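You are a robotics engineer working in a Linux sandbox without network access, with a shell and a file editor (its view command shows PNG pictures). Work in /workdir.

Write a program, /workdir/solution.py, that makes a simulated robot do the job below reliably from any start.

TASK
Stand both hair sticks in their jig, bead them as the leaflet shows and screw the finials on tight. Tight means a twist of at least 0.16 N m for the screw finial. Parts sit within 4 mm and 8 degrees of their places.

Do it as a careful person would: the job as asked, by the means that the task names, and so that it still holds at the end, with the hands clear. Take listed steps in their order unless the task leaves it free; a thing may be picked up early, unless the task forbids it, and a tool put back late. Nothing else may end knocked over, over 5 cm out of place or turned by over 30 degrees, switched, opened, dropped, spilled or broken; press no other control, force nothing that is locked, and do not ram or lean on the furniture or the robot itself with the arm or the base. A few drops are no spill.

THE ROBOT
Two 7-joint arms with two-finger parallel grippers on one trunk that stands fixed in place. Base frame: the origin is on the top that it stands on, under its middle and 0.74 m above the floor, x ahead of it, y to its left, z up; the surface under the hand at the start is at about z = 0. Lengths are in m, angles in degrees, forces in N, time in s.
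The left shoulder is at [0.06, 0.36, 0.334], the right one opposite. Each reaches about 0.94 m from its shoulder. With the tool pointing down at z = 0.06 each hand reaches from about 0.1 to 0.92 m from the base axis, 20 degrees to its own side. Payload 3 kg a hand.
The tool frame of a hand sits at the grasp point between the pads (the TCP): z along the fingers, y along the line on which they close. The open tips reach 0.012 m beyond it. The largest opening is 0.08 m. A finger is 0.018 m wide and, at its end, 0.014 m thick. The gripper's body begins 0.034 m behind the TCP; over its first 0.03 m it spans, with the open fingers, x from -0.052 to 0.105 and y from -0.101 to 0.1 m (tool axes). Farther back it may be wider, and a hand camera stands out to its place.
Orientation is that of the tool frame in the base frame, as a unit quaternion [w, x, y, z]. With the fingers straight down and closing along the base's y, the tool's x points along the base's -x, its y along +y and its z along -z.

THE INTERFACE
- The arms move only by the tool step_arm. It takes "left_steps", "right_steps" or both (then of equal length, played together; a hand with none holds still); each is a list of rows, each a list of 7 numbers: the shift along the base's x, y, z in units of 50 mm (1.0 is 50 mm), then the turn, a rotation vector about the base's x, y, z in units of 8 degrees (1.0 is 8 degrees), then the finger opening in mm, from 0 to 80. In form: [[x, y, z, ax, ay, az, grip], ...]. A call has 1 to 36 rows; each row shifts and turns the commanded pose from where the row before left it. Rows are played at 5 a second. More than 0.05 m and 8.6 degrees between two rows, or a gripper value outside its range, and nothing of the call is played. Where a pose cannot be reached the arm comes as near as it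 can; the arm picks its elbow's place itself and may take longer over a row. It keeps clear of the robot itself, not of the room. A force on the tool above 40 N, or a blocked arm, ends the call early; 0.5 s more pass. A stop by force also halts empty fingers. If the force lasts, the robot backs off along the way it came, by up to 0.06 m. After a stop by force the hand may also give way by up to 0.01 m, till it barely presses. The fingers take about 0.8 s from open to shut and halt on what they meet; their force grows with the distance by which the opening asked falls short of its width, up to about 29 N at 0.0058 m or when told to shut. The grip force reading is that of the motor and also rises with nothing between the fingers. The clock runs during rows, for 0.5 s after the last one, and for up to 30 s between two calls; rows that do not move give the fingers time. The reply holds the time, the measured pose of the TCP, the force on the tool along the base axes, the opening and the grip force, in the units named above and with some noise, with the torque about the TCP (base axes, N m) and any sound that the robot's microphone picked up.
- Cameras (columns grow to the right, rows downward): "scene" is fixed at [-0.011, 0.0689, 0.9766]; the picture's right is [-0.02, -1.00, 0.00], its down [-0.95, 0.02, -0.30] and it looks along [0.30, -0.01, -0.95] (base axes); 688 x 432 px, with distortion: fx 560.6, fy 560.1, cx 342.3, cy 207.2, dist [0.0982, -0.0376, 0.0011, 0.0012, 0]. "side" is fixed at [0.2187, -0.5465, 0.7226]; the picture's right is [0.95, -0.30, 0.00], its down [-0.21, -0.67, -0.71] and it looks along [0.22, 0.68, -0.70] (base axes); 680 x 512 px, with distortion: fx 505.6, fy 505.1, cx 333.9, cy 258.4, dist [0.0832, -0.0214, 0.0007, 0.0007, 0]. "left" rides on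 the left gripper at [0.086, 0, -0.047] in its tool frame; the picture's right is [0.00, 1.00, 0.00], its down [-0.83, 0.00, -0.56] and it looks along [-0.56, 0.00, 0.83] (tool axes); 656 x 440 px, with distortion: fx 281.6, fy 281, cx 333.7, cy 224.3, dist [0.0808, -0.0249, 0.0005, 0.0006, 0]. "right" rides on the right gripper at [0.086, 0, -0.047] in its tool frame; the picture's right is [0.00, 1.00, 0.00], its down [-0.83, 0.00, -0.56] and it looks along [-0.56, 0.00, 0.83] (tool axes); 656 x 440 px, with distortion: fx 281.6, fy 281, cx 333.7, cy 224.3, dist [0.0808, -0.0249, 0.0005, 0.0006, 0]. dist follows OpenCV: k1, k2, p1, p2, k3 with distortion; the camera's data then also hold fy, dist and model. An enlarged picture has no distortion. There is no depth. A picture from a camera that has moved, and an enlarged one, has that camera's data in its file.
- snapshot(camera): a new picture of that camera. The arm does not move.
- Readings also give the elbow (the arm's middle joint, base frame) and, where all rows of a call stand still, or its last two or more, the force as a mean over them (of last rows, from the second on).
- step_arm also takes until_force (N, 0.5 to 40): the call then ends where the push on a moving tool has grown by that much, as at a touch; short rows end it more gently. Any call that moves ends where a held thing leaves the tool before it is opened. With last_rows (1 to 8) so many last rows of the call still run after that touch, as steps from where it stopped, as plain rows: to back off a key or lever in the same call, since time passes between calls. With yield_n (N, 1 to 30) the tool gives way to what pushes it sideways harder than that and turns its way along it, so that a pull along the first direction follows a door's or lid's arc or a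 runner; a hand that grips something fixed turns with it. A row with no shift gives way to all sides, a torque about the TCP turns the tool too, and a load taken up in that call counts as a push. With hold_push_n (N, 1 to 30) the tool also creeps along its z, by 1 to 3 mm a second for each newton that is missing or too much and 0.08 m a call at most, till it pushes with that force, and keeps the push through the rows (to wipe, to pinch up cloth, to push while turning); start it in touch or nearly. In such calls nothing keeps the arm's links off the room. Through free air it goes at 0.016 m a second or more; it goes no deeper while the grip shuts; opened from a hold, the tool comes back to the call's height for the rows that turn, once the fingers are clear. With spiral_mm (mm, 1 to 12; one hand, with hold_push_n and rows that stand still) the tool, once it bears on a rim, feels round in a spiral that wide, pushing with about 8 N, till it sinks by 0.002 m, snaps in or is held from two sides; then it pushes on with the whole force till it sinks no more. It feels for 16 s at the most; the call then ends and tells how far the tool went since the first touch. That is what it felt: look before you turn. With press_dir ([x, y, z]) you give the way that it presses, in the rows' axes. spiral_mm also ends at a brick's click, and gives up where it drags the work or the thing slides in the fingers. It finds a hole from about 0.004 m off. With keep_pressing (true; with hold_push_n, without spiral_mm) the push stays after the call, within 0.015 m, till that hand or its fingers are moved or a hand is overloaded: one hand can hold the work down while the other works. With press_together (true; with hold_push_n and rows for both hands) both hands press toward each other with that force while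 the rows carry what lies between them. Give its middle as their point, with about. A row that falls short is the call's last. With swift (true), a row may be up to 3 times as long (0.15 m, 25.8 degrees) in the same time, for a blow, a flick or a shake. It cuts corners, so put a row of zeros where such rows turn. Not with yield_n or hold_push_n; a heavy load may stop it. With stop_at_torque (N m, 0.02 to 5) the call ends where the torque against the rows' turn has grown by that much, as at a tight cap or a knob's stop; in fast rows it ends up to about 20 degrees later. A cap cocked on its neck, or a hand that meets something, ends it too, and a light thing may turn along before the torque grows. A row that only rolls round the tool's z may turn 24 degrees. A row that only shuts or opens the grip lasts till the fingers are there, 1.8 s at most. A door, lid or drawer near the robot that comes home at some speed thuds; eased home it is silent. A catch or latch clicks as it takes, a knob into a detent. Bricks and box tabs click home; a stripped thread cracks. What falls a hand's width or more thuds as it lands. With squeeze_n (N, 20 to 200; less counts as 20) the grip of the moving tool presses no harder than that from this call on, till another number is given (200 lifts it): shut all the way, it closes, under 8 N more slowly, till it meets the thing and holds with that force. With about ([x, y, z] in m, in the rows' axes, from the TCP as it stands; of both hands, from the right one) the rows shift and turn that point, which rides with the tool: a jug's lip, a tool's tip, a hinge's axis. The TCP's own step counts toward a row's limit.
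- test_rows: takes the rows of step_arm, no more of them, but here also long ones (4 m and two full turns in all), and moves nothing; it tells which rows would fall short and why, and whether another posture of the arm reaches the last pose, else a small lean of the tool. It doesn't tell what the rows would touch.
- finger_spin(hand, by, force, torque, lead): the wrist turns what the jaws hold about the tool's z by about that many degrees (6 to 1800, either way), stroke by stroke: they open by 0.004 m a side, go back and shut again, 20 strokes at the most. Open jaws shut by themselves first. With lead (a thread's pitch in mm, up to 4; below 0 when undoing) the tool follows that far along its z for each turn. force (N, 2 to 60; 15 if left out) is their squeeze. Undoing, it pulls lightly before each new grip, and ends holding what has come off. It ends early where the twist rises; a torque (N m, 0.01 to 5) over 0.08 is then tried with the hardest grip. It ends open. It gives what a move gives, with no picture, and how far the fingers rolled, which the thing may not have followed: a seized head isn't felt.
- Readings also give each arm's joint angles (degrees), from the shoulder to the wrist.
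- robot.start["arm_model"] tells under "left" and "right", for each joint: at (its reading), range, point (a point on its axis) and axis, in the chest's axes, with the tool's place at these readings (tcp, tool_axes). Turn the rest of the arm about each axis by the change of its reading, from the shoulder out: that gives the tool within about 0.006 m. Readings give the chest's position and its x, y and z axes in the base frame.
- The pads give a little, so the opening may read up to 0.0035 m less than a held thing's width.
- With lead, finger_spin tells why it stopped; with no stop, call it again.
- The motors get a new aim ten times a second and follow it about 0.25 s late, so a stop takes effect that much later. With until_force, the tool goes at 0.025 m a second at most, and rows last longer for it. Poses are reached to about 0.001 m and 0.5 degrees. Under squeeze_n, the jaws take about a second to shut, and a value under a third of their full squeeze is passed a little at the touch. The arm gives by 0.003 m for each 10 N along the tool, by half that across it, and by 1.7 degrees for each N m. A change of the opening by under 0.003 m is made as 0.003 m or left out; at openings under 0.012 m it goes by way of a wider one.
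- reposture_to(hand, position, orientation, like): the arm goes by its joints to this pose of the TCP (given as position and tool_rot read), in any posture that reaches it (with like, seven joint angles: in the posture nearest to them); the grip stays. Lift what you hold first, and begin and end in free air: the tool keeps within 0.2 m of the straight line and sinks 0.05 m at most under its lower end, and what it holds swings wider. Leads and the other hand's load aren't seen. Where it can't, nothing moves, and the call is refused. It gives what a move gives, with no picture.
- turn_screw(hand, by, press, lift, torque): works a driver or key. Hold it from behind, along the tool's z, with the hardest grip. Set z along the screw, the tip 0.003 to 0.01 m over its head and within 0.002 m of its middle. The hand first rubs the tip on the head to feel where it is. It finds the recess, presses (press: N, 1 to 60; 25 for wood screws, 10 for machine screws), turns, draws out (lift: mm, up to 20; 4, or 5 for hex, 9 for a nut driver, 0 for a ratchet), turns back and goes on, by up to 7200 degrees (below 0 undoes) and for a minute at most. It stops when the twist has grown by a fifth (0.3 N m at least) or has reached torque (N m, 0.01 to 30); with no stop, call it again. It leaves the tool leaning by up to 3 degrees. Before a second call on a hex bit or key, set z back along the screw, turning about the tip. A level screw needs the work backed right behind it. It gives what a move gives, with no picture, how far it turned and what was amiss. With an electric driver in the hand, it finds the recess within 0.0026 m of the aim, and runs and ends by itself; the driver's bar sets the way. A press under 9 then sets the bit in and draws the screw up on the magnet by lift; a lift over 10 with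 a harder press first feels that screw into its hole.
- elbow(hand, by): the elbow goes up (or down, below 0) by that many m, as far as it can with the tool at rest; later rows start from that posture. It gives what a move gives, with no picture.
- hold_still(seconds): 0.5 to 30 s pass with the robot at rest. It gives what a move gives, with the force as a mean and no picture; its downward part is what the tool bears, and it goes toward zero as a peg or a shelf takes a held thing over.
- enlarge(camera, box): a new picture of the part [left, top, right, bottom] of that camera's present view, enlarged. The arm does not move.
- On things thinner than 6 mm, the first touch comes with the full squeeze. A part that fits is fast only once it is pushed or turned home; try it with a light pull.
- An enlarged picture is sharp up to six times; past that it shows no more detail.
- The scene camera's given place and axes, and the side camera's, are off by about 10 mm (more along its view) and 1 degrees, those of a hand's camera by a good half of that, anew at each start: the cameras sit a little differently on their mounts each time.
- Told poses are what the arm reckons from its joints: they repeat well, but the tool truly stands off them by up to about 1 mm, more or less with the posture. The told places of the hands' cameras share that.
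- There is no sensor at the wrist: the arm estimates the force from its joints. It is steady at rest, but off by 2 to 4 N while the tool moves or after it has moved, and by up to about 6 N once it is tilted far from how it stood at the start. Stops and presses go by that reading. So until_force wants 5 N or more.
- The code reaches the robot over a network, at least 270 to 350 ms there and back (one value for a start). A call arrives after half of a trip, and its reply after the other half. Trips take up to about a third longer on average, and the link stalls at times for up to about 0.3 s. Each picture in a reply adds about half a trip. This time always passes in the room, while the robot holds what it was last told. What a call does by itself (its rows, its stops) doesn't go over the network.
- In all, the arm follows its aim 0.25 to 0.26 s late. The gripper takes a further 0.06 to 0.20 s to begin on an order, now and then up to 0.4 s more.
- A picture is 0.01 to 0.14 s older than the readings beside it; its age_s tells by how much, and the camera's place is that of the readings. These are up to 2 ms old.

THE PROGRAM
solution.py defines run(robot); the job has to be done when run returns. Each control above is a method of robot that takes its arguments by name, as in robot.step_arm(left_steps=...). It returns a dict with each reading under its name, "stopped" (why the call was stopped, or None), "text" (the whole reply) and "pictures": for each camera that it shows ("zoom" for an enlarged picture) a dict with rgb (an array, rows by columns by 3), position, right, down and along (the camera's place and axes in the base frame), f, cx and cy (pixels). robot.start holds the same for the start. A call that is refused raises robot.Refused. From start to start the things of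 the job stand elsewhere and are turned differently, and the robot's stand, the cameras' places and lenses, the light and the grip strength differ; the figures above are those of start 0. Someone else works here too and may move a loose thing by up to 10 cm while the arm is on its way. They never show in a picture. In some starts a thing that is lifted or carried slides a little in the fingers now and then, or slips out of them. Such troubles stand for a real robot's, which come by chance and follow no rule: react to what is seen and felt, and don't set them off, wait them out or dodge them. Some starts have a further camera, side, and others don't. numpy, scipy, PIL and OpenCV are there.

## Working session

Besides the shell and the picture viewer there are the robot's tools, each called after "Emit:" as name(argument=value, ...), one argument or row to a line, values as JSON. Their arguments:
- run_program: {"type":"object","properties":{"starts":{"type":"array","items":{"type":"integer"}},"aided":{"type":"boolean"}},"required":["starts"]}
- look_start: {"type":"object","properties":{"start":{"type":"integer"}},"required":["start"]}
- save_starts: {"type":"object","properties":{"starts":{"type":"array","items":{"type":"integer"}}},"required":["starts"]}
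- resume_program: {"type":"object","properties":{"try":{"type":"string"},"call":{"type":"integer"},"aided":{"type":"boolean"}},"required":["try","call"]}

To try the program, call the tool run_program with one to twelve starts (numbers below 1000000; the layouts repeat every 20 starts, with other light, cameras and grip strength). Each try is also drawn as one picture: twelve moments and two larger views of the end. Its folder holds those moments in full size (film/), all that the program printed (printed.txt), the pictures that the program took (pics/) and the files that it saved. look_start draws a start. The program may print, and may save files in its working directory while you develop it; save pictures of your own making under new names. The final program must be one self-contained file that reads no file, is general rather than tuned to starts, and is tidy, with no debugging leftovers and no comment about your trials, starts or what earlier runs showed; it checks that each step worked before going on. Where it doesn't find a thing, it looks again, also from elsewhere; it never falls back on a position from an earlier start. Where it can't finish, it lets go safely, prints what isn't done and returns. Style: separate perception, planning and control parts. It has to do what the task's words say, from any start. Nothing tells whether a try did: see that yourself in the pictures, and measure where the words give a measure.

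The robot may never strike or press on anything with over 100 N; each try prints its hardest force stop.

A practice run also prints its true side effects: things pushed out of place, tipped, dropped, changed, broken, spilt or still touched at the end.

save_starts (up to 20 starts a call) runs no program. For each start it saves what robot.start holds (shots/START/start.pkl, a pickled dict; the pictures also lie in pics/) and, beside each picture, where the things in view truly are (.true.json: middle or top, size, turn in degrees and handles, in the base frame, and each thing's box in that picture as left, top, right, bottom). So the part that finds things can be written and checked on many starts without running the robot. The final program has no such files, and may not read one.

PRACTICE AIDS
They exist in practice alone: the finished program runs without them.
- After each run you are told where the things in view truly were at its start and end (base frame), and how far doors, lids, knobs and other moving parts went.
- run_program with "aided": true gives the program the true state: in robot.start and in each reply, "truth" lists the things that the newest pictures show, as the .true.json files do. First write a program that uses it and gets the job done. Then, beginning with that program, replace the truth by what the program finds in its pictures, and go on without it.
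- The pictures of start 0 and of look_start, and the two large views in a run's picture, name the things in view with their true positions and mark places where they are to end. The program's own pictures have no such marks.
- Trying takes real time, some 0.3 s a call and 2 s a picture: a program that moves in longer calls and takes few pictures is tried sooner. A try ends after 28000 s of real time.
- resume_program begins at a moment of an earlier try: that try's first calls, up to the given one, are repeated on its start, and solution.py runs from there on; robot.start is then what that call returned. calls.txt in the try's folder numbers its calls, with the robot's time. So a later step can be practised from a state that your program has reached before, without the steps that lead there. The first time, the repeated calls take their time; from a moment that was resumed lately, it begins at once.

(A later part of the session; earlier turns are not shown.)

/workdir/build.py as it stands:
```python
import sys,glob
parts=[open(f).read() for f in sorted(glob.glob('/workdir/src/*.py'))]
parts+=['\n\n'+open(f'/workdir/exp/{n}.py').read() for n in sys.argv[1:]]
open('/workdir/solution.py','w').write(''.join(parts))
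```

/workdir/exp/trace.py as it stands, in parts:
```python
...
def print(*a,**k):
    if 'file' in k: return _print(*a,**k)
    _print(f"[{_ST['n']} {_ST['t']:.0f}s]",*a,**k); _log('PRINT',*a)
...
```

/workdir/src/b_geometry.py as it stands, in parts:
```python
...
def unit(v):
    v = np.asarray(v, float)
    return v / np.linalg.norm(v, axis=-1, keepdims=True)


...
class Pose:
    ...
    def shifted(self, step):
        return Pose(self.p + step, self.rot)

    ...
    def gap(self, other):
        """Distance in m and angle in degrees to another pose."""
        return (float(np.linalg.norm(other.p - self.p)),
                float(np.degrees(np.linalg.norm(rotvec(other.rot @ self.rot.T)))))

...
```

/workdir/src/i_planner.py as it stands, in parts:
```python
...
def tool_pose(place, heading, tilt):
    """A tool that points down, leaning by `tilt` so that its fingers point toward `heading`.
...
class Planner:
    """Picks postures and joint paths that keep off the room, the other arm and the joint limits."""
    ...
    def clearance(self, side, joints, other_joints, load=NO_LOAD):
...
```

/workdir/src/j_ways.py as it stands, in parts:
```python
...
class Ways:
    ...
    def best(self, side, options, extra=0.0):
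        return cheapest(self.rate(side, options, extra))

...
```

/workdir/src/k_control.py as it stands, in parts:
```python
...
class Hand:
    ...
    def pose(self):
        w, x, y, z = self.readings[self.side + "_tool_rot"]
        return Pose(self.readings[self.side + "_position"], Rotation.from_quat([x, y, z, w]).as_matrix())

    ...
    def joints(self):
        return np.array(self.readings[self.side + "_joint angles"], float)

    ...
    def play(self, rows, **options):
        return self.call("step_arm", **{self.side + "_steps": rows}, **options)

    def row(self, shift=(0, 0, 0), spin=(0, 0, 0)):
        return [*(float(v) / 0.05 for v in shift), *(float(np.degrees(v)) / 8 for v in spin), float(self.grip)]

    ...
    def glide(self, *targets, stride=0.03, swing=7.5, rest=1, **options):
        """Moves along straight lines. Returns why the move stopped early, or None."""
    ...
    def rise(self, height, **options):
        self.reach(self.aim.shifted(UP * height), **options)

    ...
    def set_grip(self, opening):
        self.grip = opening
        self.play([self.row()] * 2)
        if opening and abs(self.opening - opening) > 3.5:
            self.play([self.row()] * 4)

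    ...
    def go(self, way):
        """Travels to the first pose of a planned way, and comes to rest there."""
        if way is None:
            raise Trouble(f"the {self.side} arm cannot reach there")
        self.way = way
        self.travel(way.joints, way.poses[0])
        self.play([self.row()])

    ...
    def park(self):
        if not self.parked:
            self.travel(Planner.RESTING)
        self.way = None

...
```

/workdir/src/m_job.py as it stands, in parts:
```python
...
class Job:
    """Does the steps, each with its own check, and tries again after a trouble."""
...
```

```bash
cd /workdir; cat src/k_control.py src/l_scout.py
```

```text
# ======================================================================================
# Control: one hand's moves, grip and camera
# ======================================================================================

class Trouble(Exception):
    """A step that did not work."""


class Refusal(Trouble):
    """A call that the robot did not carry out."""


class NoWay(Trouble):
    """A posture that an arm cannot get to from where it is."""


@dataclass
class Cargo:
    """What a hand holds: the thing's pose in the tool's frame, and the tool's pose as it took it."""
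    held: Pose
    grasp: Pose
    width: float
    hull: np.ndarray


class Hand:
    """Moves one arm. All hands share one dict of the newest readings."""

    def __init__(self, robot, side, readings, planner):
        self.robot, self.side, self.readings, self.planner = robot, side, readings, planner
        self.arm = planner.arms[side]
        self.grip = 80.0
        self.cargo, self.load = None, NO_LOAD
        self.aim, self.way = self.pose, None
        self.carried_to = None
        self.eye = Eye(robot, self)

    @property
    def pose(self):
        w, x, y, z = self.readings[self.side + "_tool_rot"]
        return Pose(self.readings[self.side + "_position"], Rotation.from_quat([x, y, z, w]).as_matrix())

    @property
    def joints(self):
        return np.array(self.readings[self.side + "_joint angles"], float)

    @property
    def other_joints(self):
        return np.array(self.readings[OTHER[self.side] + "_joint angles"], float)

    @property
    def opening(self):
        return self.readings[self.side + "_grip_width"] / MM

    @property
    def twist(self):
        """The torque against a clockwise turn about the vertical, in N m."""
        return float(self.readings[self.side + "_moment"][2])

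    @property
    def parked(self):
        return abs(self.joints - Planner.RESTING).max() < 8

    def call(self, method, **arguments):
        try:
            reply = getattr(self.robot, method)(**arguments)
        except self.robot.Refused as refusal:
            raise Refusal(f"{method} was refused: {refusal}") from None
        self.readings.update(reply)
        if self.cargo:
            self.carried_to = (self.pose @ self.cargo.held).p
            if "left the tool" in (reply["stopped"] or ""):
                self.aim = self.pose
                self.lose_cargo()
        return reply

    def play(self, rows, **options):
        return self.call("step_arm", **{self.side + "_steps": rows}, **options)

    def row(self, shift=(0, 0, 0), spin=(0, 0, 0)):
        return [*(float(v) / 0.05 for v in shift), *(float(np.degrees(v)) / 8 for v in spin), float(self.grip)]

    def rows(self, targets, stride=0.03, swing=7.5):
        """Rows from the present aim through the targets, none longer than the stride and the swing."""
        rows = []
        for start, target in zip([self.aim, *targets], targets):
            distance, angle = start.gap(target)
            count = int(max(1, np.ceil(distance / stride - 1e-6), np.ceil(angle / swing - 1e-6)))
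            rows += [self.row((target.p - start.p) / count, rotvec(target.rot @ start.rot.T) / count)] * count
        return rows

    def glide(self, *targets, stride=0.03, swing=7.5, rest=1, **options):
        """Moves along straight lines. Returns why the move stopped early, or None."""
        rows = self.rows(targets, stride, swing) + [self.row()] * rest
        for first in range(0, len(rows), 36):
            stopped = self.play(rows[first:first + 36], **options)["stopped"]
            if stopped:
                self.aim = self.pose
                return stopped
        self.aim = targets[-1]
        distance, angle = self.pose.gap(self.aim)
        if distance > 6 * MM or angle > 3:
            self.aim = self.pose
            return "it fell short"
        return None

    def reach(self, *targets, **options):
        stopped = self.glide(*targets, **options)
        if stopped:
            raise Trouble(f"the {self.side} hand did not get there: {stopped}")

    def rise(self, height, **options):
        self.reach(self.aim.shifted(UP * height), **options)

    def descend(self, tool):
        """Brings the open fingers down round a thing, feeling for what may be in the way."""
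        stopped = self.glide(tool.shifted(UP * 0.025), tool, stride=0.005, until_force=8)
        if stopped and self.pose.gap(tool)[0] > 2.5 * MM:
            raise Trouble(f"the {self.side} fingers met something on their way down")

    def withdraw(self):
        """Takes the open fingers away from the work: back along the tool, then up."""
        away = self.aim.shifted(-0.035 * self.aim.z)
        self.reach(away, away.shifted(UP * 0.05), stride=0.015, rest=2)

        self.grip = opening
        self.play([self.row()] * 2)
        if opening and abs(self.opening - opening) > 3.5:
            self.play([self.row()] * 4)

    def open_to(self, opening):
        if abs(self.opening - opening) > 3:
            self.set_grip(opening)

    def take(self, thing, width, shape):
        """Shuts the fingers on a thing of the given pose, width and shape."""
        grasp = self.pose
        self.set_grip(0)
        if self.opening * MM > width + 1.5 * MM:
            self.play([self.row()] * 4)
        self.cargo = Cargo(grasp.inverse() @ thing, grasp, width, np.concatenate(shape.pieces))
        if self.opening * MM > width + 2.5 * MM:
            self.cargo = None
            raise Trouble(f"the {self.side} fingers shut on something else")
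        self.check_cargo()

    def check_cargo(self):
        if self.opening * MM < max(self.cargo.width - 5.5 * MM, 1 * MM):
            self.lose_cargo()

    def lose_cargo(self):
        self.cargo, self.load = None, NO_LOAD
        raise Trouble(f"the {self.side} hand is empty")

    def release(self, opening=30):
        self.cargo, self.load = None, NO_LOAD
        self.set_grip(opening)

    def travel(self, joints, target=None):
        """Goes through free air to a posture; where the robot refuses a move, by another way."""
        for refusals in range(7):
            for hop in self.route(joints, direct=refusals % 2 == 0):
                pose = target if target is not None and np.allclose(hop, joints) else self.arm.tool(hop)
                try:
                    self.hop(hop, pose)
                except Refusal:
                    if refusals % 2:
                        self.glide(*map(self.arm.tool, np.linspace(self.joints, hop, 8)[1:-1]), pose)
                    break
            else:
                return
        if target is None or self.pose.gap(target)[0] > 3 * MM:
            raise NoWay(f"the {self.side} arm finds no way there")

    def route(self, joints, direct):
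        load = np.r_[finger_balls(self.opening), self.load]
        vias = self.planner.path(self.side, self.joints, joints, self.other_joints, load, direct)
        if vias is None:
            raise NoWay(f"the {self.side} arm has no free way")
        return [hop for last, via in zip([self.joints, *vias], vias) for hop in self.arm.hops(last, via)]

    def hop(self, joints, pose):
        x, y, z, w = Rotation.from_matrix(pose.rot).as_quat().tolist()
        stopped = self.call("reposture_to", hand=self.side, position=pose.p.tolist(),
                            orientation=[w, x, y, z], like=joints.tolist())["stopped"]
        self.aim = pose
        if stopped or self.pose.gap(pose)[0] > 0.01:
            self.aim = self.pose
            raise Trouble(f"the {self.side} arm was stopped on its way: {stopped}")
        if self.cargo:
            self.check_cargo()

    def go(self, way):
        """Travels to the first pose of a planned way, and comes to rest there."""
        if way is None:
            raise Trouble(f"the {self.side} arm cannot reach there")
        self.way = way
        self.travel(way.joints, way.poses[0])
        self.play([self.row()])

    def shun_way(self):
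        """Makes later plans prefer other postures than the one last gone to."""
        if self.way:
            self.planner.shunned[self.side].append(self.way.joints)

    def forget(self):
        self.planner.shunned[self.side], self.carried_to = [], None

    def park(self):
        if not self.parked:
            self.travel(Planner.RESTING)
        self.way = None

    def calibrate(self):
        """Finds where the camera sits on the hand, by looking at the empty fingers."""
        self.set_grip(24)
        self.eye.find_pads()
        sightings = self.eye.study_pads()
        self.set_grip(80)
        return self.eye.settle_mount(sightings + self.eye.study_pads())

    def look_twice(self, way, *regions):
        """Enlarged pictures of each region (points, margin), from the first two poses of a way."""
        poses = sorted(way.poses[:2], key=lambda pose: pose.gap(self.aim)[0])
        pictures = []
        for pose in poses:
            if pose.gap(self.aim)[0] > 1 * MM:
                self.reach(pose, rest=2)
            pictures.append([self.eye.zoom(*region) for region in regions])
        return [list(views) for views in zip(*pictures)]


# ======================================================================================
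# Control: looking round
# ======================================================================================

class Scout:
    """Moves the hands to look at things, and enters what they see in the bench."""

    def __init__(self, robot, hands, ways):
        self.robot, self.hands, self.ways, self.bench = robot, hands, ways, ways.bench
        self.fixed = [name for name in robot.start["pictures"] if name not in SIDES]

    def park(self, side):
        """Parks an arm; the other one goes first where it is in the way."""
        try:
            self.hands[side].park()
        except NoWay:
            self.hands[OTHER[side]].park()
            self.hands[side].park()

    def start(self, way, opening=None):
        """Parks the other arm and brings a way's own to its first pose."""
        if way is None:
            raise Trouble("neither arm can reach there")
        self.park(OTHER[way.side])
        hand = self.hands[way.side]
        if opening:
            hand.open_to(opening)
        hand.go(way)
        return hand

    def fixed_views(self):
        return [View(self.robot.snapshot(camera=name)["pictures"][name]) for name in self.fixed]

    def overviews(self):
        """Lists of views of the whole table, each from other places than the last."""
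        for side in SIDES:
            self.park(side)
        yield [hand.eye.look() for hand in self.hands.values()]
        yield self.fixed_views()
        for y in (0.0, 0.35, -0.25, 0.7):
            way = self.ways.to_look(np.array([0.33, y, 0.0]), 0.5, (90, 75))
            if way:
                yield [self.start(way).eye.look()] + self.fixed_views()

    def survey(self, names):
        """Finds the larger things; views of the hands count for more, as their cameras' places are known."""
        wanted = list(names)
        for views in self.overviews():
            for name in list(wanted):
                hits = [hit for view in views for hit in search(view, name)]
                score, flat = max(hits, key=lambda hit: hit[0], default=(0, None))
                if score > (0.87 if name == "jig" else 0):
                    self.bench.place(name, level_jig(flat) if name == "jig" else flat)
                    wanted.remove(name)
            if not wanted:
                return
        if set(wanted) - {"rest"} - set(self.bench.places):
            raise Trouble("cannot find the " + " or the ".join(wanted))

    def measure_jig(self):
        jig = self.bench.places["jig"]
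        for elevations in ((70, 56), (90, 45), (62, 80)):
            way = self.ways.to_look(jig.p, 0.22, elevations, apart=0.1)
            views, = self.start(way).look_twice(way, (jig(JIG_SHAPE.points), 20 * MM))
            fit = find_jig(views, jig)
            if fit.support > 0.75:
                return self.bench.place("jig", fit.pose)
        raise Trouble("cannot make out the jig")

    def tour(self, firsts, distance, elevations):
        """Looks at the table round the given points, then all round the jig. Yields area, way and view."""
        jig = self.bench.places["jig"].p * (1, 1, 0)
        firsts = [point * (1, 1, 0) for point in firsts]
        tiles = [jig + (x, y, 0) for y in (0.0, 0.22, -0.22, 0.42, -0.42) for x in (0.08, -0.12, 0.26)]
        for area in firsts + sorted(tiles, key=lambda tile: np.linalg.norm(tile - firsts[0])):
            way = self.ways.to_look(area, distance, elevations)
            if way:
                yield area, way, self.start(way).eye.look()

    def find_sticks(self, *firsts):
        """Finds at least one lying stick."""
        for area, way, view in self.tour(firsts, 0.3, (90, 70)):
            for _, rest in search(view, "rest", area, 0.2)[:1]:
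                self.bench.place("rest", rest)
            flats = stick_candidates(view, area)[:3]
            regions = [(stick_ends(laid_stick(flat)), 25 * MM) for flat in flats]
            pairs = self.hands[way.side].look_twice(way, *regions) if flats else []
            fits = [fit for fit in map(find_lying_stick, pairs, flats) if fit.support > 0.68]
            for fit in sorted(fits, key=lambda fit: fit.support):
                self.bench.lay_stick(fit.pose)
            if fits:
                return
        raise Trouble("cannot find a stick")

    def read_board(self):
        """Finds the bead board and what stands on its pegs."""
        for elevations in ((62, 54), (75,), (48, 68)):
            board = self.bench.places["board"]
            way = self.ways.to_look(board.p, 0.27, elevations)
            hand = self.start(way)
            found = search(hand.eye.look(), "board", board.p, 0.2)
            if not found:
                self.survey(["board"])
                continue
            self.bench.place("board", found[0][1])
            if found[0][1].gap(board)[0] < 0.04:
                pegs = found[0][1](PEGS)
                views, = hand.look_twice(way, (pegs, 22 * MM))
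                found = [identify(views, Pose(peg)) for peg in pegs]
                self.bench.parts = [(part, fit.pose) for part, fit in filter(None, found)]
                return
        raise Trouble("cannot make out the bead board")

    def find_stray(self, part):
        """Finds a part that lies anywhere on the table."""
        for area, way, view in self.tour([*self.bench.drops[:2], self.bench.places["board"].p], 0.32, (68, 55)):
            spots = stray_candidates(view, part, self.bench.resting_spots(area))
            for spot in [spot for spot in spots if self.bench.in_sight(spot, view.pose.p)][:5]:
                fit = find_stray_part([self.hands[way.side].eye.zoom(spot, 16 * MM)], part, spot)
                if fit.support > 0.7:
                    pose = self.measure_stray(part, fit.pose, view.pose.p)
                    if pose:
                        return self.bench.parts.append((part, pose))
                    break

    def measure_stray(self, part, rough, eye):
        """A stray part's pose from two close views, or None."""
        shape, height = PART_SHAPES[part.kind], self.bench.ground(rough(part.middle)[None])[0]
        middle = grounded(rough, shape, height, eye)(part.middle)
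        for elevations in ((62, 72), (48, 85)):
            way = self.ways.to_look(middle, 0.21, elevations, apart=0.1)
            if way:
                views, = self.start(way).look_twice(way, (middle, 18 * MM))
                fit = find_stray_part(views, part, middle)
                if fit.support > 0.72:
                    return grounded(fit.pose, shape, height, (views[0].pose.p + views[1].pose.p) / 2)
        return None

    def find_part(self, part):
        """The pose of a loose part."""
        for look in (None, self.read_board, partial(self.find_stray, part)):
            if look:
                look()
            for known, pose in self.bench.parts:
                if known == part:
                    return pose
        raise Trouble(f"cannot find a {part}")

    def study(self, points):
        """Two close views from the side of some points over the jig."""
        way = self.ways.to_look(points.mean(0), 0.22, (35, 50), apart=0.09)
        return self.start(way).look_twice(way, (points, 16 * MM))[0]

    def stands(self, name, look=None):
        """Whether a stick stands on the bottom of a slot; `look` gives views of some points."""
        self.bench.reserve(name)
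        stood = self.bench.slot(name).shifted(-UP * SLOT_DEPTH)
        fit = find_standing_stick((look or self.study)(stood(np.outer((SLOT_DEPTH, STICK_LENGTH), UP))), stood)
        if fit.support < 0.45 or abs(fit.pose.p[2] - stood.p[2]) > 4 * MM:
            self.bench.vacate(name)
            return False
        self.bench.tips[name] = Pose(fit.pose(UP * STICK_LENGTH))
        return True

    def bears(self, name, part, look=None):
        """Whether a part sits next above a stick's beads; `look` gives views of some points."""
        seat = self.bench.seat(name)
        if find_seated_part((look or self.study)(seat(part.middle)[None]), part, seat).support < 0.55:
            return False
        if part is FINIAL:
            self.bench.reserve(name, 0.018)
        else:
            self.bench.beads[name].append(part)
        return True


def level_jig(flat):
    return Pose.flat(*flat.p[:2], flat.yaw % 180, JIG_HEIGHT)
```

```bash
cd /workdir; cat src/m_job.py exp/trace.py; cat tmp/w.py; cat tmp/w4.py
```

```text
# ======================================================================================
# Control: the steps of the job
# ======================================================================================

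@dataclass
class Step:
    """A step of the job: how to do it, and how to see whether it is done after all."""
    title: str
    do: object
    done: object = None


class Job:
    """Does the steps, each with its own check, and tries again after a trouble."""

    TRIES = 7

    def __init__(self, robot):
        readings = dict(robot.start)
        planner = Planner(robot.start)
        self.hands = {side: Hand(robot, side, readings, planner) for side in SIDES}
        self.bench = Bench(planner.room)
        self.ways = Ways(planner, self.bench, readings)
        self.scout = Scout(robot, self.hands, self.ways)

    def steps(self):
        yield Step("look at the bench", self.prepare)
        for name in SLOTS:
            yield Step(f"stand the {name} stick", partial(self.stand_stick, name), partial(self.scout.stands, name))
        for name, part in BEADING:
            yield Step(f"thread a {part} on the {name} stick",
                       partial(self.thread_bead, name, part), partial(self.scout.bears, name, part))
        for name in SLOTS:
            yield Step(f"start a finial on the {name} stick",
                       partial(self.start_finial, name), partial(self.scout.bears, name, FINIAL))
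            yield Step(f"screw the {name} finial tight", partial(self.tighten_finial, name))

    def attempt(self, step):
        """Whether a step was done in the end."""
        for hand in self.hands.values():
            hand.forget()
        for troubles in range(self.TRIES):
            try:
                if not (troubles and step.done and step.done()):
                    step.do()
                return True
            except Trouble as trouble:
                print(f"Trouble at '{step.title}': {trouble}")
                for hand in self.hands.values():
                    hand.shun_way()
                self.clear_hands()
        return False

    def clear_hands(self):
        """Frees the hands from the work, puts down what they hold and parks them."""
        for act in (self.back_off, self.put_away, lambda hand: self.scout.park(hand.side)):
            for hand in sorted(self.hands.values(), key=lambda hand: hand.cargo is not None):
                try:
                    act(hand)
                except Trouble as trouble:
                    print(f"Trouble at clearing the hands: {trouble}")
        for hand in self.hands.values():
            if hand.carried_to is not None:
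                self.bench.drops.insert(0, hand.carried_to)
                hand.carried_to = None
        self.bench.sticks, self.bench.parts = [], []

    def back_off(self, hand):
        """Raises a hand that is at the work; an empty one lets go first."""
        hand.aim = hand.pose
        if hand.cargo:
            hand.rise(np.clip(0.27 - hand.pose.p[2], 0, 0.08), stride=0.01)
        elif self.bench.room.distance(hand.pose.p) < 0.03:
            hand.open_to(max(hand.opening, OPEN))
            hand.withdraw()

    def put_away(self, hand):
        if hand.cargo:
            hand.check_cargo()
            self.lay_down(self.ways.to_lay(hand.side, hand.cargo))

    def lay_down(self, way):
        """Lowers the cargo till it or the fingers all but touch the table, and lets go."""
        hand = self.scout.start(way)
        points = np.r_[finger_points(hand.opening + 12), hand.cargo.held(hand.cargo.hull)]
        tool = way.poses[1].shifted(UP * (1.5 * MM - way.poses[1](points)[:, 2].min()))
        hand.reach(tool.shifted(UP * 0.015))
        hand.glide(tool, stride=0.002, until_force=6)
        hand.release(hand.opening + 12)
        hand.rise(0.08)

    def prepare(self):
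        for hand in self.hands.values():
            hand.rise(max(0.42 - hand.pose.p[2], 0))
        for hand in self.hands.values():
            hand.park()
            for lean in (0, 25, -25):
                if not hand.eye.calibrated:
                    hand.travel(Planner.RESTING + (0, 0, 0, 0, 0, lean, 0))
                    hand.calibrate()
        self.scout.survey(["leaflet", "jig", "board", "rest"])
        self.scout.measure_jig()

    # ---------------------------------------------------------------- sticks

    def stand_stick(self, name):
        slot = self.bench.slot(name)
        if not self.bench.sticks:
            self.scout.find_sticks(self.bench.places.get("rest", slot).p, *self.bench.drops[:2])
        take = self.ways.to_take_for_standing(self.bench.sticks, slot)
        if take is None:
            self.move_stick(slot)
            take = self.ways.to_take_for_standing(self.bench.sticks, slot)
        if take is None:
            raise Trouble("no hand can stand a stick from where it lies")
        self.insert_stick(self.take_stick(*take), name)

    def move_stick(self, slot):
        """Lays a stick where there is room to take it the right way."""
        takes = self.ways.stick_takes(self.bench.sticks, FETCHING_GRASPS)
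        if not takes:
            raise Trouble("no hand can take a stick from where it lies")
        hand = self.take_stick(*takes[0])
        way = self.ways.to_lay_for_standing(hand.side, hand.cargo.held, slot)
        if way is None:
            raise Trouble("there is no room to lay the stick down")
        middle = (way.poses[1] @ hand.cargo.held)(STICK_MIDDLE)
        self.lay_down(way)
        self.scout.find_sticks(middle)

    def take_stick(self, way, stick, grasp):
        hand = self.scout.start(way, STICK_OPEN)
        fit = find_stick_again(hand.eye.zoom(stick_ends(stick), 10 * MM), stick)
        if fit.support < 0.55:
            raise Trouble("the stick is no longer where it lay")
        shift = (fit.pose(STICK_MIDDLE) - stick(STICK_MIDDLE)) * (1, 1, 0)
        tool = way.poses[-1].shifted(shift)
        hand.reach(tool.shifted(UP * 0.03))
        hand.descend(tool)
        self.bench.sticks.remove(stick)
        width = 4 * MM if grasp.on_rod else (8 if abs(stick.x[2]) < 0.7 else 5) * MM
        hand.take(stick.shifted(shift), width, STICK_SHAPE)
        hand.load = np.array([(*hand.cargo.held(UP * z), 0.008) for z in np.linspace(0, STICK_LENGTH, 13)])
        hand.reach(hand.aim.shifted(UP * 0.015), stride=0.005)
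        hand.rise(0.1)
        hand.check_cargo()
        return hand

    def insert_stick(self, hand, name):
        """Lowers a stick into its slot while the other hand's camera watches the tip."""
        slot, watcher = self.bench.slot(name), self.hands[OTHER[hand.side]]
        for _ in range(3):
            way = self.ways.to_stand(hand.side, hand.cargo.held, slot)
            self.scout.start(way)
            watch = self.ways.to_watch(watcher.side, slot, way)
            if watch:
                break
            hand.shun_way()
        self.bench.reserve(name, 0.08)
        try:
            watcher.open_to(80)
            watcher.go(watch)
            for miss in (0, 0, 0, 0.8, -0.8, 1.6, -1.6, 0):
                mouth = self.aim_stick(hand, watcher, watch, name)
                if mouth and self.lower_stick(hand, mouth.shifted(miss * MM * slot.y)):
                    break
            else:
                raise Trouble("the stick does not go into its slot")
        except Trouble:
            if hand.cargo:
                self.bench.vacate(name)
            raise
        self.bench.reserve(name)
        hand.release(OPEN)
        hand.withdraw()
        if not self.scout.stands(name, lambda points: watcher.look_twice(watch, (points, 12 * MM))[0]):
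            self.bench.reserve(name)
            raise Trouble("the stick does not stand in its slot")

    def aim_stick(self, hand, watcher, watch, name):
        """Measures the held stick and its slot. Returns the slot, or None while the stick must be righted."""
        hand.check_cargo()
        slot, jig, stick = self.bench.slot(name), self.bench.places["jig"], hand.pose @ hand.cargo.held
        wide, close = watcher.look_twice(watch, (np.r_[stick(np.outer((0, COLLAR_TOP), UP)), [slot.p]], 30 * MM),
                                         (np.array([stick.p, slot.p]), 12 * MM))
        pivot = UP * (stick.inverse()(hand.pose.p))[2]
        seen, mouth = find_hanging_stick(wide, close, stick, pivot), find_slot(wide, close, jig, SLOTS[name])
        if seen.support < 0.45 or mouth.support < 0.5:
            raise Trouble("cannot make out the stick over its slot")
        hand.cargo.held = hand.pose.inverse() @ seen.pose
        upright = Pose(mouth.pose.p, turn_onto(seen.pose.z, UP) @ seen.pose.rot)
        upright = upright.turned(turn(UP, wrap(slot.yaw - upright.yaw, 180)))
        hand.reach(upright.shifted(UP * 5 * MM) @ hand.cargo.held.inverse(), stride=0.012, rest=2)
        return upright if angle_between(seen.pose.z, UP) < 3 else None

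    def lower_stick(self, hand, mouth):
        """Whether the stick went down to the bottom of its slot; if not, it is raised again."""
        tool = mouth @ hand.cargo.held.inverse()
        hand.glide(tool.shifted(UP * 3 * MM), tool.shifted(-UP * 8 * MM), stride=0.002, until_force=6)
        for force in (8, 14):
            hand.check_cargo()
            if 5 * MM < tool.p[2] - hand.pose.p[2] < SLOT_DEPTH - 3 * MM:
                hand.glide(tool.shifted(-UP * (SLOT_DEPTH + 6 * MM)), stride=0.004, until_force=force)
        if tool.p[2] - hand.pose.p[2] > SLOT_DEPTH - 3 * MM:
            return True
        hand.reach(tool.shifted(UP * 8 * MM), stride=0.008, rest=2)
        return False

    # ---------------------------------------------------------------- beads

    def take_part(self, part, name):
        """Takes a part such that it can be brought onto a rod; where it lies badly, moves it first."""
        for _ in range(2):
            pose = self.scout.find_part(part)
            take = self.ways.to_take_part(part, pose, self.bench.tips[name])
            if take:
                return self.grasp_part(part, *take)
            hand = self.grasp_part(part, self.ways.to_fetch_part(part, pose), pose)
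            self.put_away(hand)
            self.bench.drops.insert(0, hand.carried_to)
        raise Trouble(f"no hand can bring the {part} to the rod")

    def grasp_part(self, part, way, pose):
        hand = self.scout.start(way, OPEN)
        fit = find_part_again(hand.eye.zoom(pose(part.middle), 13 * MM), part, pose)
        if fit.support < 0.55:
            raise Trouble(f"the {part} is no longer where it was")
        hand.descend(way.poses[-1].shifted(fit.pose.p - pose.p))
        self.bench.forget_part(pose(part.middle))
        hand.take(fit.pose, part.width, PART_SHAPES[part.kind])
        hand.reach(*(hand.aim.shifted(UP * lift * MM) for lift in (4, 8, 12, 72)))
        hand.check_cargo()
        return hand

    def set_on_rod(self, hand, part, name, way, depth):
        """Brings a held part onto a rod's tip and at least so far down. Returns the tool's pose on the tip."""
        self.scout.start(way)
        for miss in (ORIGIN, ORIGIN, EX, -EX, EY, -EY):
            views, = hand.look_twice(way, (self.bench.tips[name].p - 4 * MM * UP, 8 * MM))
            tip = find_rod_tip(views, self.bench.tips[name], self.bench.bare(name))
            hand.check_cargo()
            held = find_held_part(hand.eye.zoom((hand.pose @ hand.cargo.held)(part.middle), 15 * MM), part, hand.cargo.held)
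            if tip.support < 0.4 or held.support < 0.45:
                raise Trouble(f"cannot make out the {part} and the rod's tip")
            self.bench.tips[name], hand.cargo.held = tip.pose, held.pose
            tool = way.poses[2].turned(turn_onto((way.poses[2] @ held.pose).z, UP))
            tool = tool.shifted(tip.pose.p + 1.2 * MM * miss - tool(held.pose.p))
            hand.reach(tool.shifted(UP * 0.012), tool.shifted(UP * 3 * MM), stride=0.02, rest=2)
            hand.glide(tool.shifted(-UP * 7 * MM), stride=0.002, until_force=5)
            hand.check_cargo()
            if tool.p[2] - hand.pose.p[2] > depth:
                return tool
            hand.rise(0.025)
        raise Trouble(f"the {part} does not go onto the rod")

    def thread_bead(self, name, part):
        hand = self.take_part(part, name)
        way = self.ways.to_thread(hand.side, hand.cargo.held, self.bench.tips[name])
        tool = self.set_on_rod(hand, part, name, way, 5 * MM)
        lowest = max(way.poses[-1].p[2], tool.p[2] - self.bench.bare(name) + 2 * MM)
        hand.glide(tool.shifted(UP * (lowest - tool.p[2])), stride=0.005, until_force=7)
        self.leave_on_rod(hand, name, part, tool)

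    def leave_on_rod(self, hand, name, part, tool):
        """Lets go of a part, goes up past the tool's pose on the rod's tip, and sees that the part sits."""
        hand.release(OPEN)
        hand.rise(tool.p[2] + 0.03 - hand.aim.p[2], rest=2)
        if not self.scout.bears(name, part, lambda points: [hand.eye.zoom(points, 15 * MM)]):
            raise Trouble(f"the {part} does not sit on the stick")

    # ---------------------------------------------------------------- finials

    def start_finial(self, name):
        hand = self.take_part(FINIAL, name)
        way = self.ways.to_screw(hand.side, hand.cargo.held, self.bench.tips[name])
        tool = self.set_on_rod(hand, FINIAL, name, way, 1.5 * MM)
        screwing = Screwing(hand, way, hand.pose(hand.cargo.held.p), self.bench.slot(name).p)
        self.bench.reserve(name, 0.018)
        hand.cargo = None
        screwing.start_thread()
        self.leave_on_rod(hand, name, FINIAL, tool)

    def tighten_finial(self, name):
        tip, seat = self.bench.tips[name], self.bench.seat(name)
        way = self.ways.to_tighten(tip)
        hand = self.scout.start(way, OPEN)

        def foot():
            fit = find_seated_part(hand.look_twice(way, (seat(FINIAL.middle), 16 * MM))[0], FINIAL, seat)
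            if fit.support < 0.55:
                raise Trouble("cannot make out the finial on its stick")
            return fit.pose.p

        first = foot()
        tool = way.poses[2].shifted(first - tip.p + STARTED * UP)
        hand.descend(tool)
        Screwing(hand, way, first, self.bench.slot(name).p).tighten()
        hand.rise(0.03)
        if foot()[2] > seat.p[2] + 2.2 * MM:
            raise Trouble("the finial is not down on the beads")


class Screwing:
    """Turns a finial down its rod, stroke by stroke, from the pose in which the hand is."""

    PLAY, STEP, STEPS = 21.0, 6.0, 6

    def __init__(self, hand, way, foot, slot):
        righting = np.clip((slot - foot) * (1, 1, 0), -2 * MM, 2 * MM)
        self.hand, self.start, self.centre = hand, hand.aim.shifted(righting), foot + righting
        self.span = ORBIT_STEP * (len(way.poses) - 3)
        self.angle = self.sunk = 0.0

    def move(self, angle, **options):
        """Turns the hand to an angle of its span; while it grips, it sinks with the thread."""
        now = self.start.turned(turn(UP, -self.angle), self.centre).shifted(-UP * self.sunk)
        poses = orbit(now, self.centre, angle - self.angle)
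        sinks = np.linspace(0, THREAD_PITCH * (angle - self.angle) / 360 * (self.hand.grip == 0), len(poses))
        self.hand.reach(*(pose.shifted(-UP * sink) for pose, sink in zip(poses, sinks)), **options)
        self.angle, self.sunk = angle, self.sunk + sinks[-1]

    def sweep(self, angle):
        self.move(angle, swing=15, swift=True, rest=2)

    def grip(self):
        self.hand.set_grip(0)
        if not 15 < self.hand.opening < 21:
            raise Trouble("the finial is not between the fingers")

    def feel(self, way):
        """The mean twist over some small steps forward or back; each reading is off by an amount of its own."""
        twists = []
        for _ in range(self.STEPS):
            self.move(self.angle + way * self.STEP, swing=4)
            twists.append(self.hand.twist)
        return np.mean(twists)

    def start_thread(self):
        """Gives a held finial its first turn."""
        self.sweep(self.span)
        while self.sunk < 0.6 * THREAD_PITCH:
            self.hand.set_grip(OPEN)
            self.sweep(0)
            self.grip()
            self.sweep(self.span)

    def tighten(self):
        """Turns on till strokes in a row take more than the twist asked for, then eases the stick in its slot."""
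        idle, loaded = [], []
        while self.sunk < 10 * THREAD_PITCH and len(loaded) < 50:
            self.grip()
            self.sweep(self.span - self.STEPS * self.STEP)
            loaded.append(self.feel(1))
            twists = np.array(loaded) - np.mean(idle or loaded)
            if len(twists) > 3 and (twists[-2:].min() > TIGHT + 0.04 or twists[-4:].mean() > TIGHT + 0.02):
                self.move(self.angle - self.PLAY, swing=4, rest=2)
                self.hand.set_grip(OPEN)
                return self.sweep(0)
            self.hand.set_grip(OPEN)
            if len(idle) < 4:
                idle.append(self.feel(-1))
            self.sweep(max(self.span - 120, 0) if twists[-1] > TIGHT else 0)
        raise Trouble("the finial does not come tight")


def run(robot):
    job = Job(robot)
    steps = list(job.steps())
    while steps and job.attempt(steps[0]):
        steps.pop(0)
    job.clear_hands()
    print("Not done: " + "; ".join(step.title for step in steps) if steps else "Both hair sticks are done.")
import pickle as _pk, sys as _sys, time as _time, traceback as _tb
_LOG=open('trace.txt','w'); _DATA=[]; _ST={'t':0.,'n':0}
def _log(*a): print(f"[{_ST['n']:3d} {_ST['t']:6.1f}]",*a,file=_LOG,flush=True)
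def _f(p): return '('+' '.join(f'{v*1000:.1f}' for v in p)+')'
class _Rec:
    def __init__(s,r): s._r=r; s.start=r.start; s.Refused=r.Refused
    def __getattr__(s,n):
        f=getattr(s._r,n)
        def g(**kw):
            _ST['n']+=1
            try: out=f(**kw)
            except s.Refused as e: _ST['n']-=1; _log('REFUSED',n,e,kw.get('like'),kw.get('position')); raise
            _ST['t']=out.get('time',_ST['t'])
            if n in('step_arm','reposture_to'):
                side=kw.get('hand') or ('left' if 'left_steps' in kw else 'right')
                extra=[l[:160] for l in out['text'].split('\n') if not l.startswith(('left_','right_','chest','time','left joints','right joints'))]
                who=[f.name for f in _tb.extract_stack()[:-1] if f.name not in('call','play','glide','reach','rise','go','start','g','w','hop','travel','_att2','attempt')][-2:]
                _log(' .',side[0],n[:4],'/'.join(who),_f(out[side+'_position']),'g%.1f'%(out[side+'_grip_width']*1000),'F',out[side+'_wrist_force'],'Mz',out[side+'_moment'][2],'gf',out[side+'_grasp_force'],*(['j',np.round(out[side+'_joint angles']).astype(int).tolist()] if n[0]=='r' else []),*extra)
            if out.get('truth'): _ST['truth']=out['truth']; _DATA.append(('truth',_ST['n'],out['truth']))
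            return out
        return g
_placed=Eye.placed
def _pl(self,picture):
    v=_placed(self,picture); v.n=_ST['n']; _DATA.append(('view',v.n,self.hand.side,(v.pose.p,v.pose.rot),(v.tool.p,v.tool.rot),v.boxes)); return v
Eye.placed=_pl
def _desc(r):
    if isinstance(r,Fit): return f'sup {r.support:.2f} p {_f(r.pose.p)} z {np.round(r.pose.z,3)} yaw {r.pose.yaw:.1f}'
    if isinstance(r,Way): return f'way {r.side} cost {r.cost:.2f} n {len(r.poses)} p {_f(r.poses[0].p)} z {np.round(r.poses[0].z,2)} j {np.round(r.joints)}'
    if isinstance(r,Pose): return _f(r.p)+f' yaw {r.yaw:.1f}'
    if isinstance(r,(tuple,list)): return '; '.join(_desc(x) for x in r[:5])
    if isinstance(r,View): return f'#{getattr(r,"n","?")}'
    if isinstance(r,float): return f'{r:.3f}'
    return str(r)
def _watch(owner,name,show=True):
    f=getattr(owner,name) if isinstance(owner,type) else owner[name]
    def w(*a,**k):
        t=_time.process_time(); r=f(*a,**k)
        views=[v.n for x in a for v in (x if isinstance(x,list) else [x]) if isinstance(v,View) and hasattr(v,'n')]
        tags=[str(x) for x in a if isinstance(x,(str,Part))]
        poses=[(x.p,x.rot) for x in a if isinstance(x,Pose)]
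        if isinstance(r,Fit): _DATA.append(('fit',_ST['n'],name,views,tags,poses,(r.pose.p,r.pose.rot),r.support))
        if show and _sys._getframe(1).f_code.co_name not in('identify','<listcomp>','find_held_part','find_part','find_slot','find_rod_tip','find_hanging_stick','find_part_again','find_seated_part','find_standing_stick','find_stick_again','to_tighten','to_take_part','to_take_for_standing'): _log(name,*tags,views or '',_desc(r),f'{_time.process_time()-t:.1f}s')
        return r
    setattr(owner,name,w) if isinstance(owner,type) else owner.__setitem__(name,w)
for _n in [n for n in list(globals()) if n.startswith('find') or n=='search']: _watch(globals(),_n)
for _n in [n for n in vars(Ways) if n.startswith('to_') and n!='to_take']: _watch(Ways,_n)
_watch(Eye,'settle_mount'); _watch(Screwing,'feel')
_rb=Scout.read_board
def _rb2(self): _rb(self); _log('board',[str(p) for p,_ in self.bench.parts])
Scout.read_board=_rb2
_print=print
def print(*a,**k):
    if 'file' in k: return _print(*a,**k)
    _print(f"[{_ST['n']} {_ST['t']:.0f}s]",*a,**k); _log('PRINT',*a)
_att=Job.attempt
def _att2(self,step): _log('=====',step.title); return _att(self,step)
Job.attempt=_att2
_run=run
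def run(robot):
    t=_time.time()
    try: _run(_Rec(robot))
    finally: _pk.dump(_DATA,open('data.pkl','wb')); _print(f'real {_time.time()-t:.0f}s cpu {_time.process_time():.0f}s')
from dev import *
import time
JX=pickle.load(open('/workdir/tmp/jigxy.pkl','rb'))
def setup(s):
    st=load_start(s); pl=Planner(st); b=Bench(pl.room); L=true_layout(s)
    b.place('jig',Pose.flat(*JX[s][:2],90,JIG_HEIGHT))
    for n in('leaflet','board','rest'): b.place(n,L[n])
    rd=dict(st)
    for side in SIDES: rd[side+'_joint angles']=Planner.RESTING.copy()
    b.sticks=[]
    for t in truth(s):
        if t['name']=='hair stick':
            f=Pose.flat(*t['centre'][:2],t['yaw']-90,0.0253)
            b.sticks.append(f@Pose((-0.092,0,0),np.array([EY,UP,EX]).T))
    return pl,b,Ways(pl,b,rd),rd
def d(w): return None if w is None else f'{w.side} {w.cost:.2f} p {np.round(w.poses[-1].p,3)} z {np.round(w.poses[0].z,2)}'
exec(open('tmp/w.py').read())
import sys
for s in map(int,sys.argv[1:]):
    pl,b,ways,rd=setup(s); b.sticks=[]
    for n in SLOTS: b.reserve(n); b.tips[n]=Pose(b.slot(n).p+UP*0.129)
    K={'screw finial':FINIAL,'round bead':PARTS[0],'spacer bead':PARTS[1],'barrel bead':PARTS[2]}
    b.parts=[(K[t['name']],Pose((*t['centre'][:2],0.02))) for t in truth(s) if t['name'] in K]
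    print(s,'jig',np.round(b.places['jig'].p,2),'leaflet',np.round(b.places['leaflet'].p,2))
    for p,pose in b.parts:
        o=''
        for al in (0.042,0.018):
            Planner.ALOOF=al; det=b.details(pose); c=[]
            for lean in (0,20):
                g=part_grasps(p,pose,HEADINGS,lean,det)
                c+=[cheapest(ways.to_take(side,g,hover=0.035)) for side in SIDES]
            w=cheapest(c)
            if al==0.042 and w and w.cost<3: break
            o+=' none' if not w else f' {w.side[0]}{w.cost:.1f} lean{angle_between(w.poses[0].z,-UP):.0f} {np.round(w.joints).astype(int).tolist()}'
        if o: print('  ',p.kind[0],np.round(pose.p[:2],3),o)
```

View /workdir/start0/pics/000_scene.png

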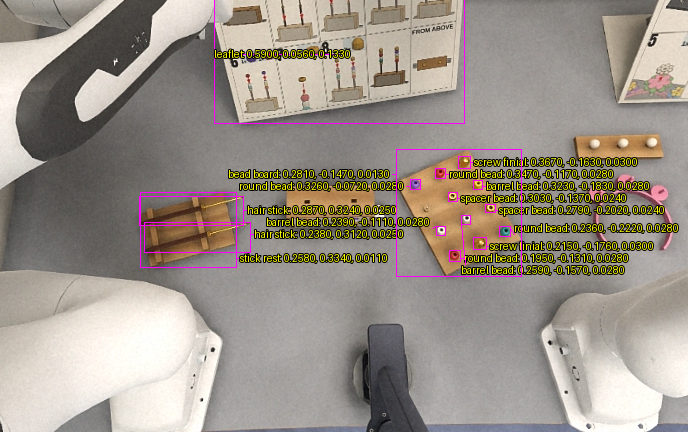

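```bash
cd /workdir; ls runs | tail -20; grep -h REFUSED runs/018_start4/trace.txt | cut -c1-400 | head -12; python3 - 1 6 12 < tmp/w4.py
```

```text
010_start2
011_start2
012_start2
013_start2
014_start2
015_start2
016_start2
016_start5
017_start20
017_start21
017_start23
017_start25
017_start26
017_start28
017_start30
017_start33
018_start0
018_start2
018_start4
018_start7
[ 72  120.6] REFUSED reposture_to it found no way there; nothing moved [65.96082479171439, 35.94390082538618, 12.593401326216561, 110.52327295873111, -12.931434015486492, 34.89505030555894, -183.13823417908276] [0.18443608814663245, -0.24823299638152027, 0.06650750061978024]
[ 73  122.2] REFUSED reposture_to it found no way there; nothing moved [65.96082479171439, 35.94390082538618, 12.593401326216561, 110.52327295873111, -12.931434015486492, 34.89505030555894, -183.13823417908276] [0.18443608814663245, -0.24823299638152027, 0.06650750061978024]
[ 74  123.8] REFUSED reposture_to it found no way there; nothing moved [65.96082479171439, 35.94390082538618, 12.593401326216561, 110.52327295873111, -12.931434015486492, 34.89505030555894, -183.13823417908276] [0.18443608814663245, -0.24823299638152027, 0.06650750061978024]
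[ 75  125.7] REFUSED reposture_to it found no way there; nothing moved [65.96082479171439, 35.94390082538618, 12.593401326216561, 110.52327295873111, -12.931434015486492, 34.89505030555894, -183.13823417908276] [0.18443608814663245, -0.24823299638152027, 0.06650750061978024]
[ 76  127.4] REFUSED reposture_to it found no way there; nothing moved [65.96082479171439, 35.94390082538618, 12.593401326216561, 110.52327295873111, -12.931434015486492, 34.89505030555894, -183.13823417908276] [0.18443608814663245, -0.24823299638152027, 0.06650750061978024]
[ 77  128.9] REFUSED reposture_to it found no way there; nothing moved [65.96082479171439, 35.94390082538618, 12.593401326216561, 110.52327295873111, -12.931434015486492, 34.89505030555894, -183.13823417908276] [0.18443608814663245, -0.24823299638152027, 0.06650750061978024]
[117  208.4] REFUSED reposture_to it found no way there; nothing moved [59.9390718632238, 26.903534392029353, 21.380216743047615, 129.37904168015066, -21.34280262267869, 26.95571796181492, 68.37301288752892] [0.1214177666286854, -0.16955655321119964, 0.06649288042268425]
[118  210.1] REFUSED reposture_to it found no way there; nothing moved [59.9390718632238, 26.903534392029357, 21.380216743047615, 129.37904168015066, -21.34280262267869, 26.95571796181492, 68.37301288752892] [0.1214177666286854, -0.16955655321119964, 0.06649288042268425]
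[119  211.9] REFUSED reposture_to it found no way there; nothing moved [59.9390718632238, 26.903534392029357, 21.380216743047615, 129.37904168015066, -21.34280262267869, 26.95571796181492, 68.37301288752892] [0.1214177666286854, -0.16955655321119964, 0.06649288042268425]
[120  213.6] REFUSED reposture_to it found no way there; nothing moved [59.9390718632238, 26.903534392029357, 21.380216743047615, 129.37904168015066, -21.34280262267869, 26.95571796181492, 68.37301288752892] [0.1214177666286854, -0.16955655321119964, 0.06649288042268425]
[121  215.4] REFUSED reposture_to it found no way there; nothing moved [59.9390718632238, 26.903534392029357, 21.380216743047615, 129.37904168015066, -21.34280262267869, 26.95571796181492, 68.37301288752892] [0.1214177666286854, -0.16955655321119964, 0.06649288042268425]
[122  217.0] REFUSED reposture_to it found no way there; nothing moved [59.9390718632238, 26.903534392029357, 21.380216743047615, 129.37904168015066, -21.34280262267869, 26.95571796181492, 68.37301288752892] [0.1214177666286854, -0.16955655321119964, 0.06649288042268425]
1 jig [0.24 0.03 0.07] leaflet [0.44 0.13 0.  ]
   r [ 0.056 -0.201]  none l3.1 lean20 [76, 28, 14, 128, 36, 19, 84]
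   s [ 0.1  -0.22]  none l2.6 lean20 [55, 34, 27, 123, -75, 21, -94]
   b [ 0.145 -0.239]  none l2.7 lean20 [50, 40, 29, 111, 2, 39, 73]
   f [ 0.189 -0.258]  r8.5 lean0 [18, 6, 30, 167, 160, -9, 37] l1.7 lean20 [51, 42, 25, 103, 3, 44, 69]
6 jig [0.28 0.47 0.07] leaflet [0.48 0.46 0.  ]
   r [0.208 0.27 ]  l7.0 lean0 [11, 7, 29, 165, 160, -9, 0] r0.6 lean0 [45, 46, 35, 102, -36, 44, -21]
12 jig [0.29 0.48 0.07] leaflet [0.52 0.5  0.  ]
   r [0.218 0.342]  none r2.9 lean20 [61, 63, 22, 62, -6, 72, 47]
   f [0.209 0.293]  none r0.9 lean0 [35, 59, 51, 95, -55, 55, -13]
```

```bash
cd /workdir; cat > exp/e9.py <<'E'
import pickle
def run(robot):
    job=Job(robot); H=job.hands; pl=job.ways.planner
    pl.room.solids.pop('unseen')
    for h in H.values(): h.rise(max(0.42-h.pose.p[2],0))
    for h in H.values(): h.park()
    log=open('self.txt','w'); data=[]
    for side,start in(('left',(0.2,-0.07,0.13)),('right',(0.36,-0.26,0.13))):
      h=H[side]; h.set_grip(30); k=0
      for lean in (0,20):
        for heading in range(0,360,45):
            t=tool_pose(np.array(start),heading,-lean)
            goal=np.array((0.06,-0.36,0.13)); dirn=unit(goal-t.p)
            Planner.ALOOF=-0.02
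            w=job.ways.best(side,[[t,t.shifted(dirn*0.06),t.shifted(dirn*0.11)]])
            Planner.ALOOF=0.042
            if not w: print(side,lean,heading,'no plan',file=log,flush=True); continue
            try: h.go(w)
            except Trouble as e: print(side,lean,heading,e,file=log,flush=True); continue
            rows=[h.row(dirn*0.008)]*30
            r=robot.test_rows(**{side+'_steps':rows})
            print(side,lean,heading,'TEST',r['text'][:700],file=log,flush=True)
            a=h.aim
            for k in range(12):
                r=h.play([h.row(dirn*0.008)]*3+[h.row()]*2)
                aim=a.shifted(dirn*0.024*(k+1))
                if r['stopped'] or h.pose.gap(aim)[0]>0.004 or h.pose.gap(aim)[1]>2: break
            Planner.ALOOF=0; c=pl.clearance(side,h.joints[None],h.other_joints)[0]; Planner.ALOOF=0.042
            extra=[l[:200] for l in r['text'].split('\n') if not l.startswith(('left_','right_','chest','time'))]
            print('   went',round(float((h.pose.p-a.p)@dirn),4),'gap',np.round(h.pose.gap(aim),3),'clear',round(float(c),4),np.round(h.joints),r['stopped'],extra,file=log,flush=True)
            data.append((side,lean,heading,h.joints,h.other_joints,h.pose.p,h.pose.rot))
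            h.aim=h.pose
            h.glide(a)
      h.park()
    pickle.dump(data,open('self.pkl','wb'))
E
python3 build.py e9
```

```text
(no output)
```

Emit:
run_program(
  starts=[1],
  aided=true,
)

```text
start 1: the program ran to its end; ended at 395 s after 235 calls; force stops 0; side effects: none; picture: runs/019_start1/film.png
truly, at the start (base frame, m): hair stick middle [0.244, 0.275, 0.025], turned 1.0 degrees; spacer bead middle [0.164, -0.193, 0.024], turned -113.0 degrees; round bead middle [0.056, -0.201, 0.028], turned -113.0 degrees; barrel bead middle [0.14, -0.128, 0.028], turned -113.0 degrees; round bead middle [0.208, -0.212, 0.028], turned -113.0 degrees; spacer bead middle [0.1, -0.22, 0.024], turned -113.0 degrees; hair stick middle [0.294, 0.276, 0.025], turned 1.0 degrees; round bead middle [0.096, -0.109, 0.028], turned -113.0 degrees; barrel bead middle [0.145, -0.239, 0.028], turned -113.0 degrees; barrel bead middle [0.12, -0.174, 0.028], turned -113.0 degrees; round bead middle [0.228, -0.166, 0.028], turned -113.0 degrees; screw finial middle [0.076, -0.155, 0.03], turned 67.0 degrees; screw finial middle [0.189, -0.258, 0.03], turned 67.0 degrees; leaflet middle [0.537, 0.141, 0.133], turned -85.0 degrees; snap pearl middle [0.347, -0.45, 0.027], turned 90.0 degrees; snap pearl middle [0.347, -0.5, 0.027], turned 90.0 degrees
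truly, at the end (base frame, m): hair stick middle [0.244, 0.275, 0.025], turned 1.0 degrees; spacer bead middle [0.164, -0.193, 0.024], turned -113.0 degrees; round bead middle [0.056, -0.201, 0.028], turned -113.0 degrees; barrel bead middle [0.14, -0.128, 0.028], turned -113.0 degrees; round bead middle [0.208, -0.212, 0.028], turned -113.0 degrees; spacer bead middle [0.1, -0.22, 0.024], turned -113.0 degrees; hair stick middle [0.294, 0.276, 0.025], turned 1.0 degrees; round bead middle [0.096, -0.109, 0.028], turned -113.0 degrees; barrel bead middle [0.145, -0.239, 0.028], turned -113.0 degrees; barrel bead middle [0.12, -0.174, 0.028], turned -113.0 degrees; round bead middle [0.228, -0.166, 0.028], turned -113.0 degrees; screw finial middle [0.076, -0.155, 0.03], turned 67.0 degrees; screw finial middle [0.189, -0.258, 0.03], turned 67.0 degrees
```

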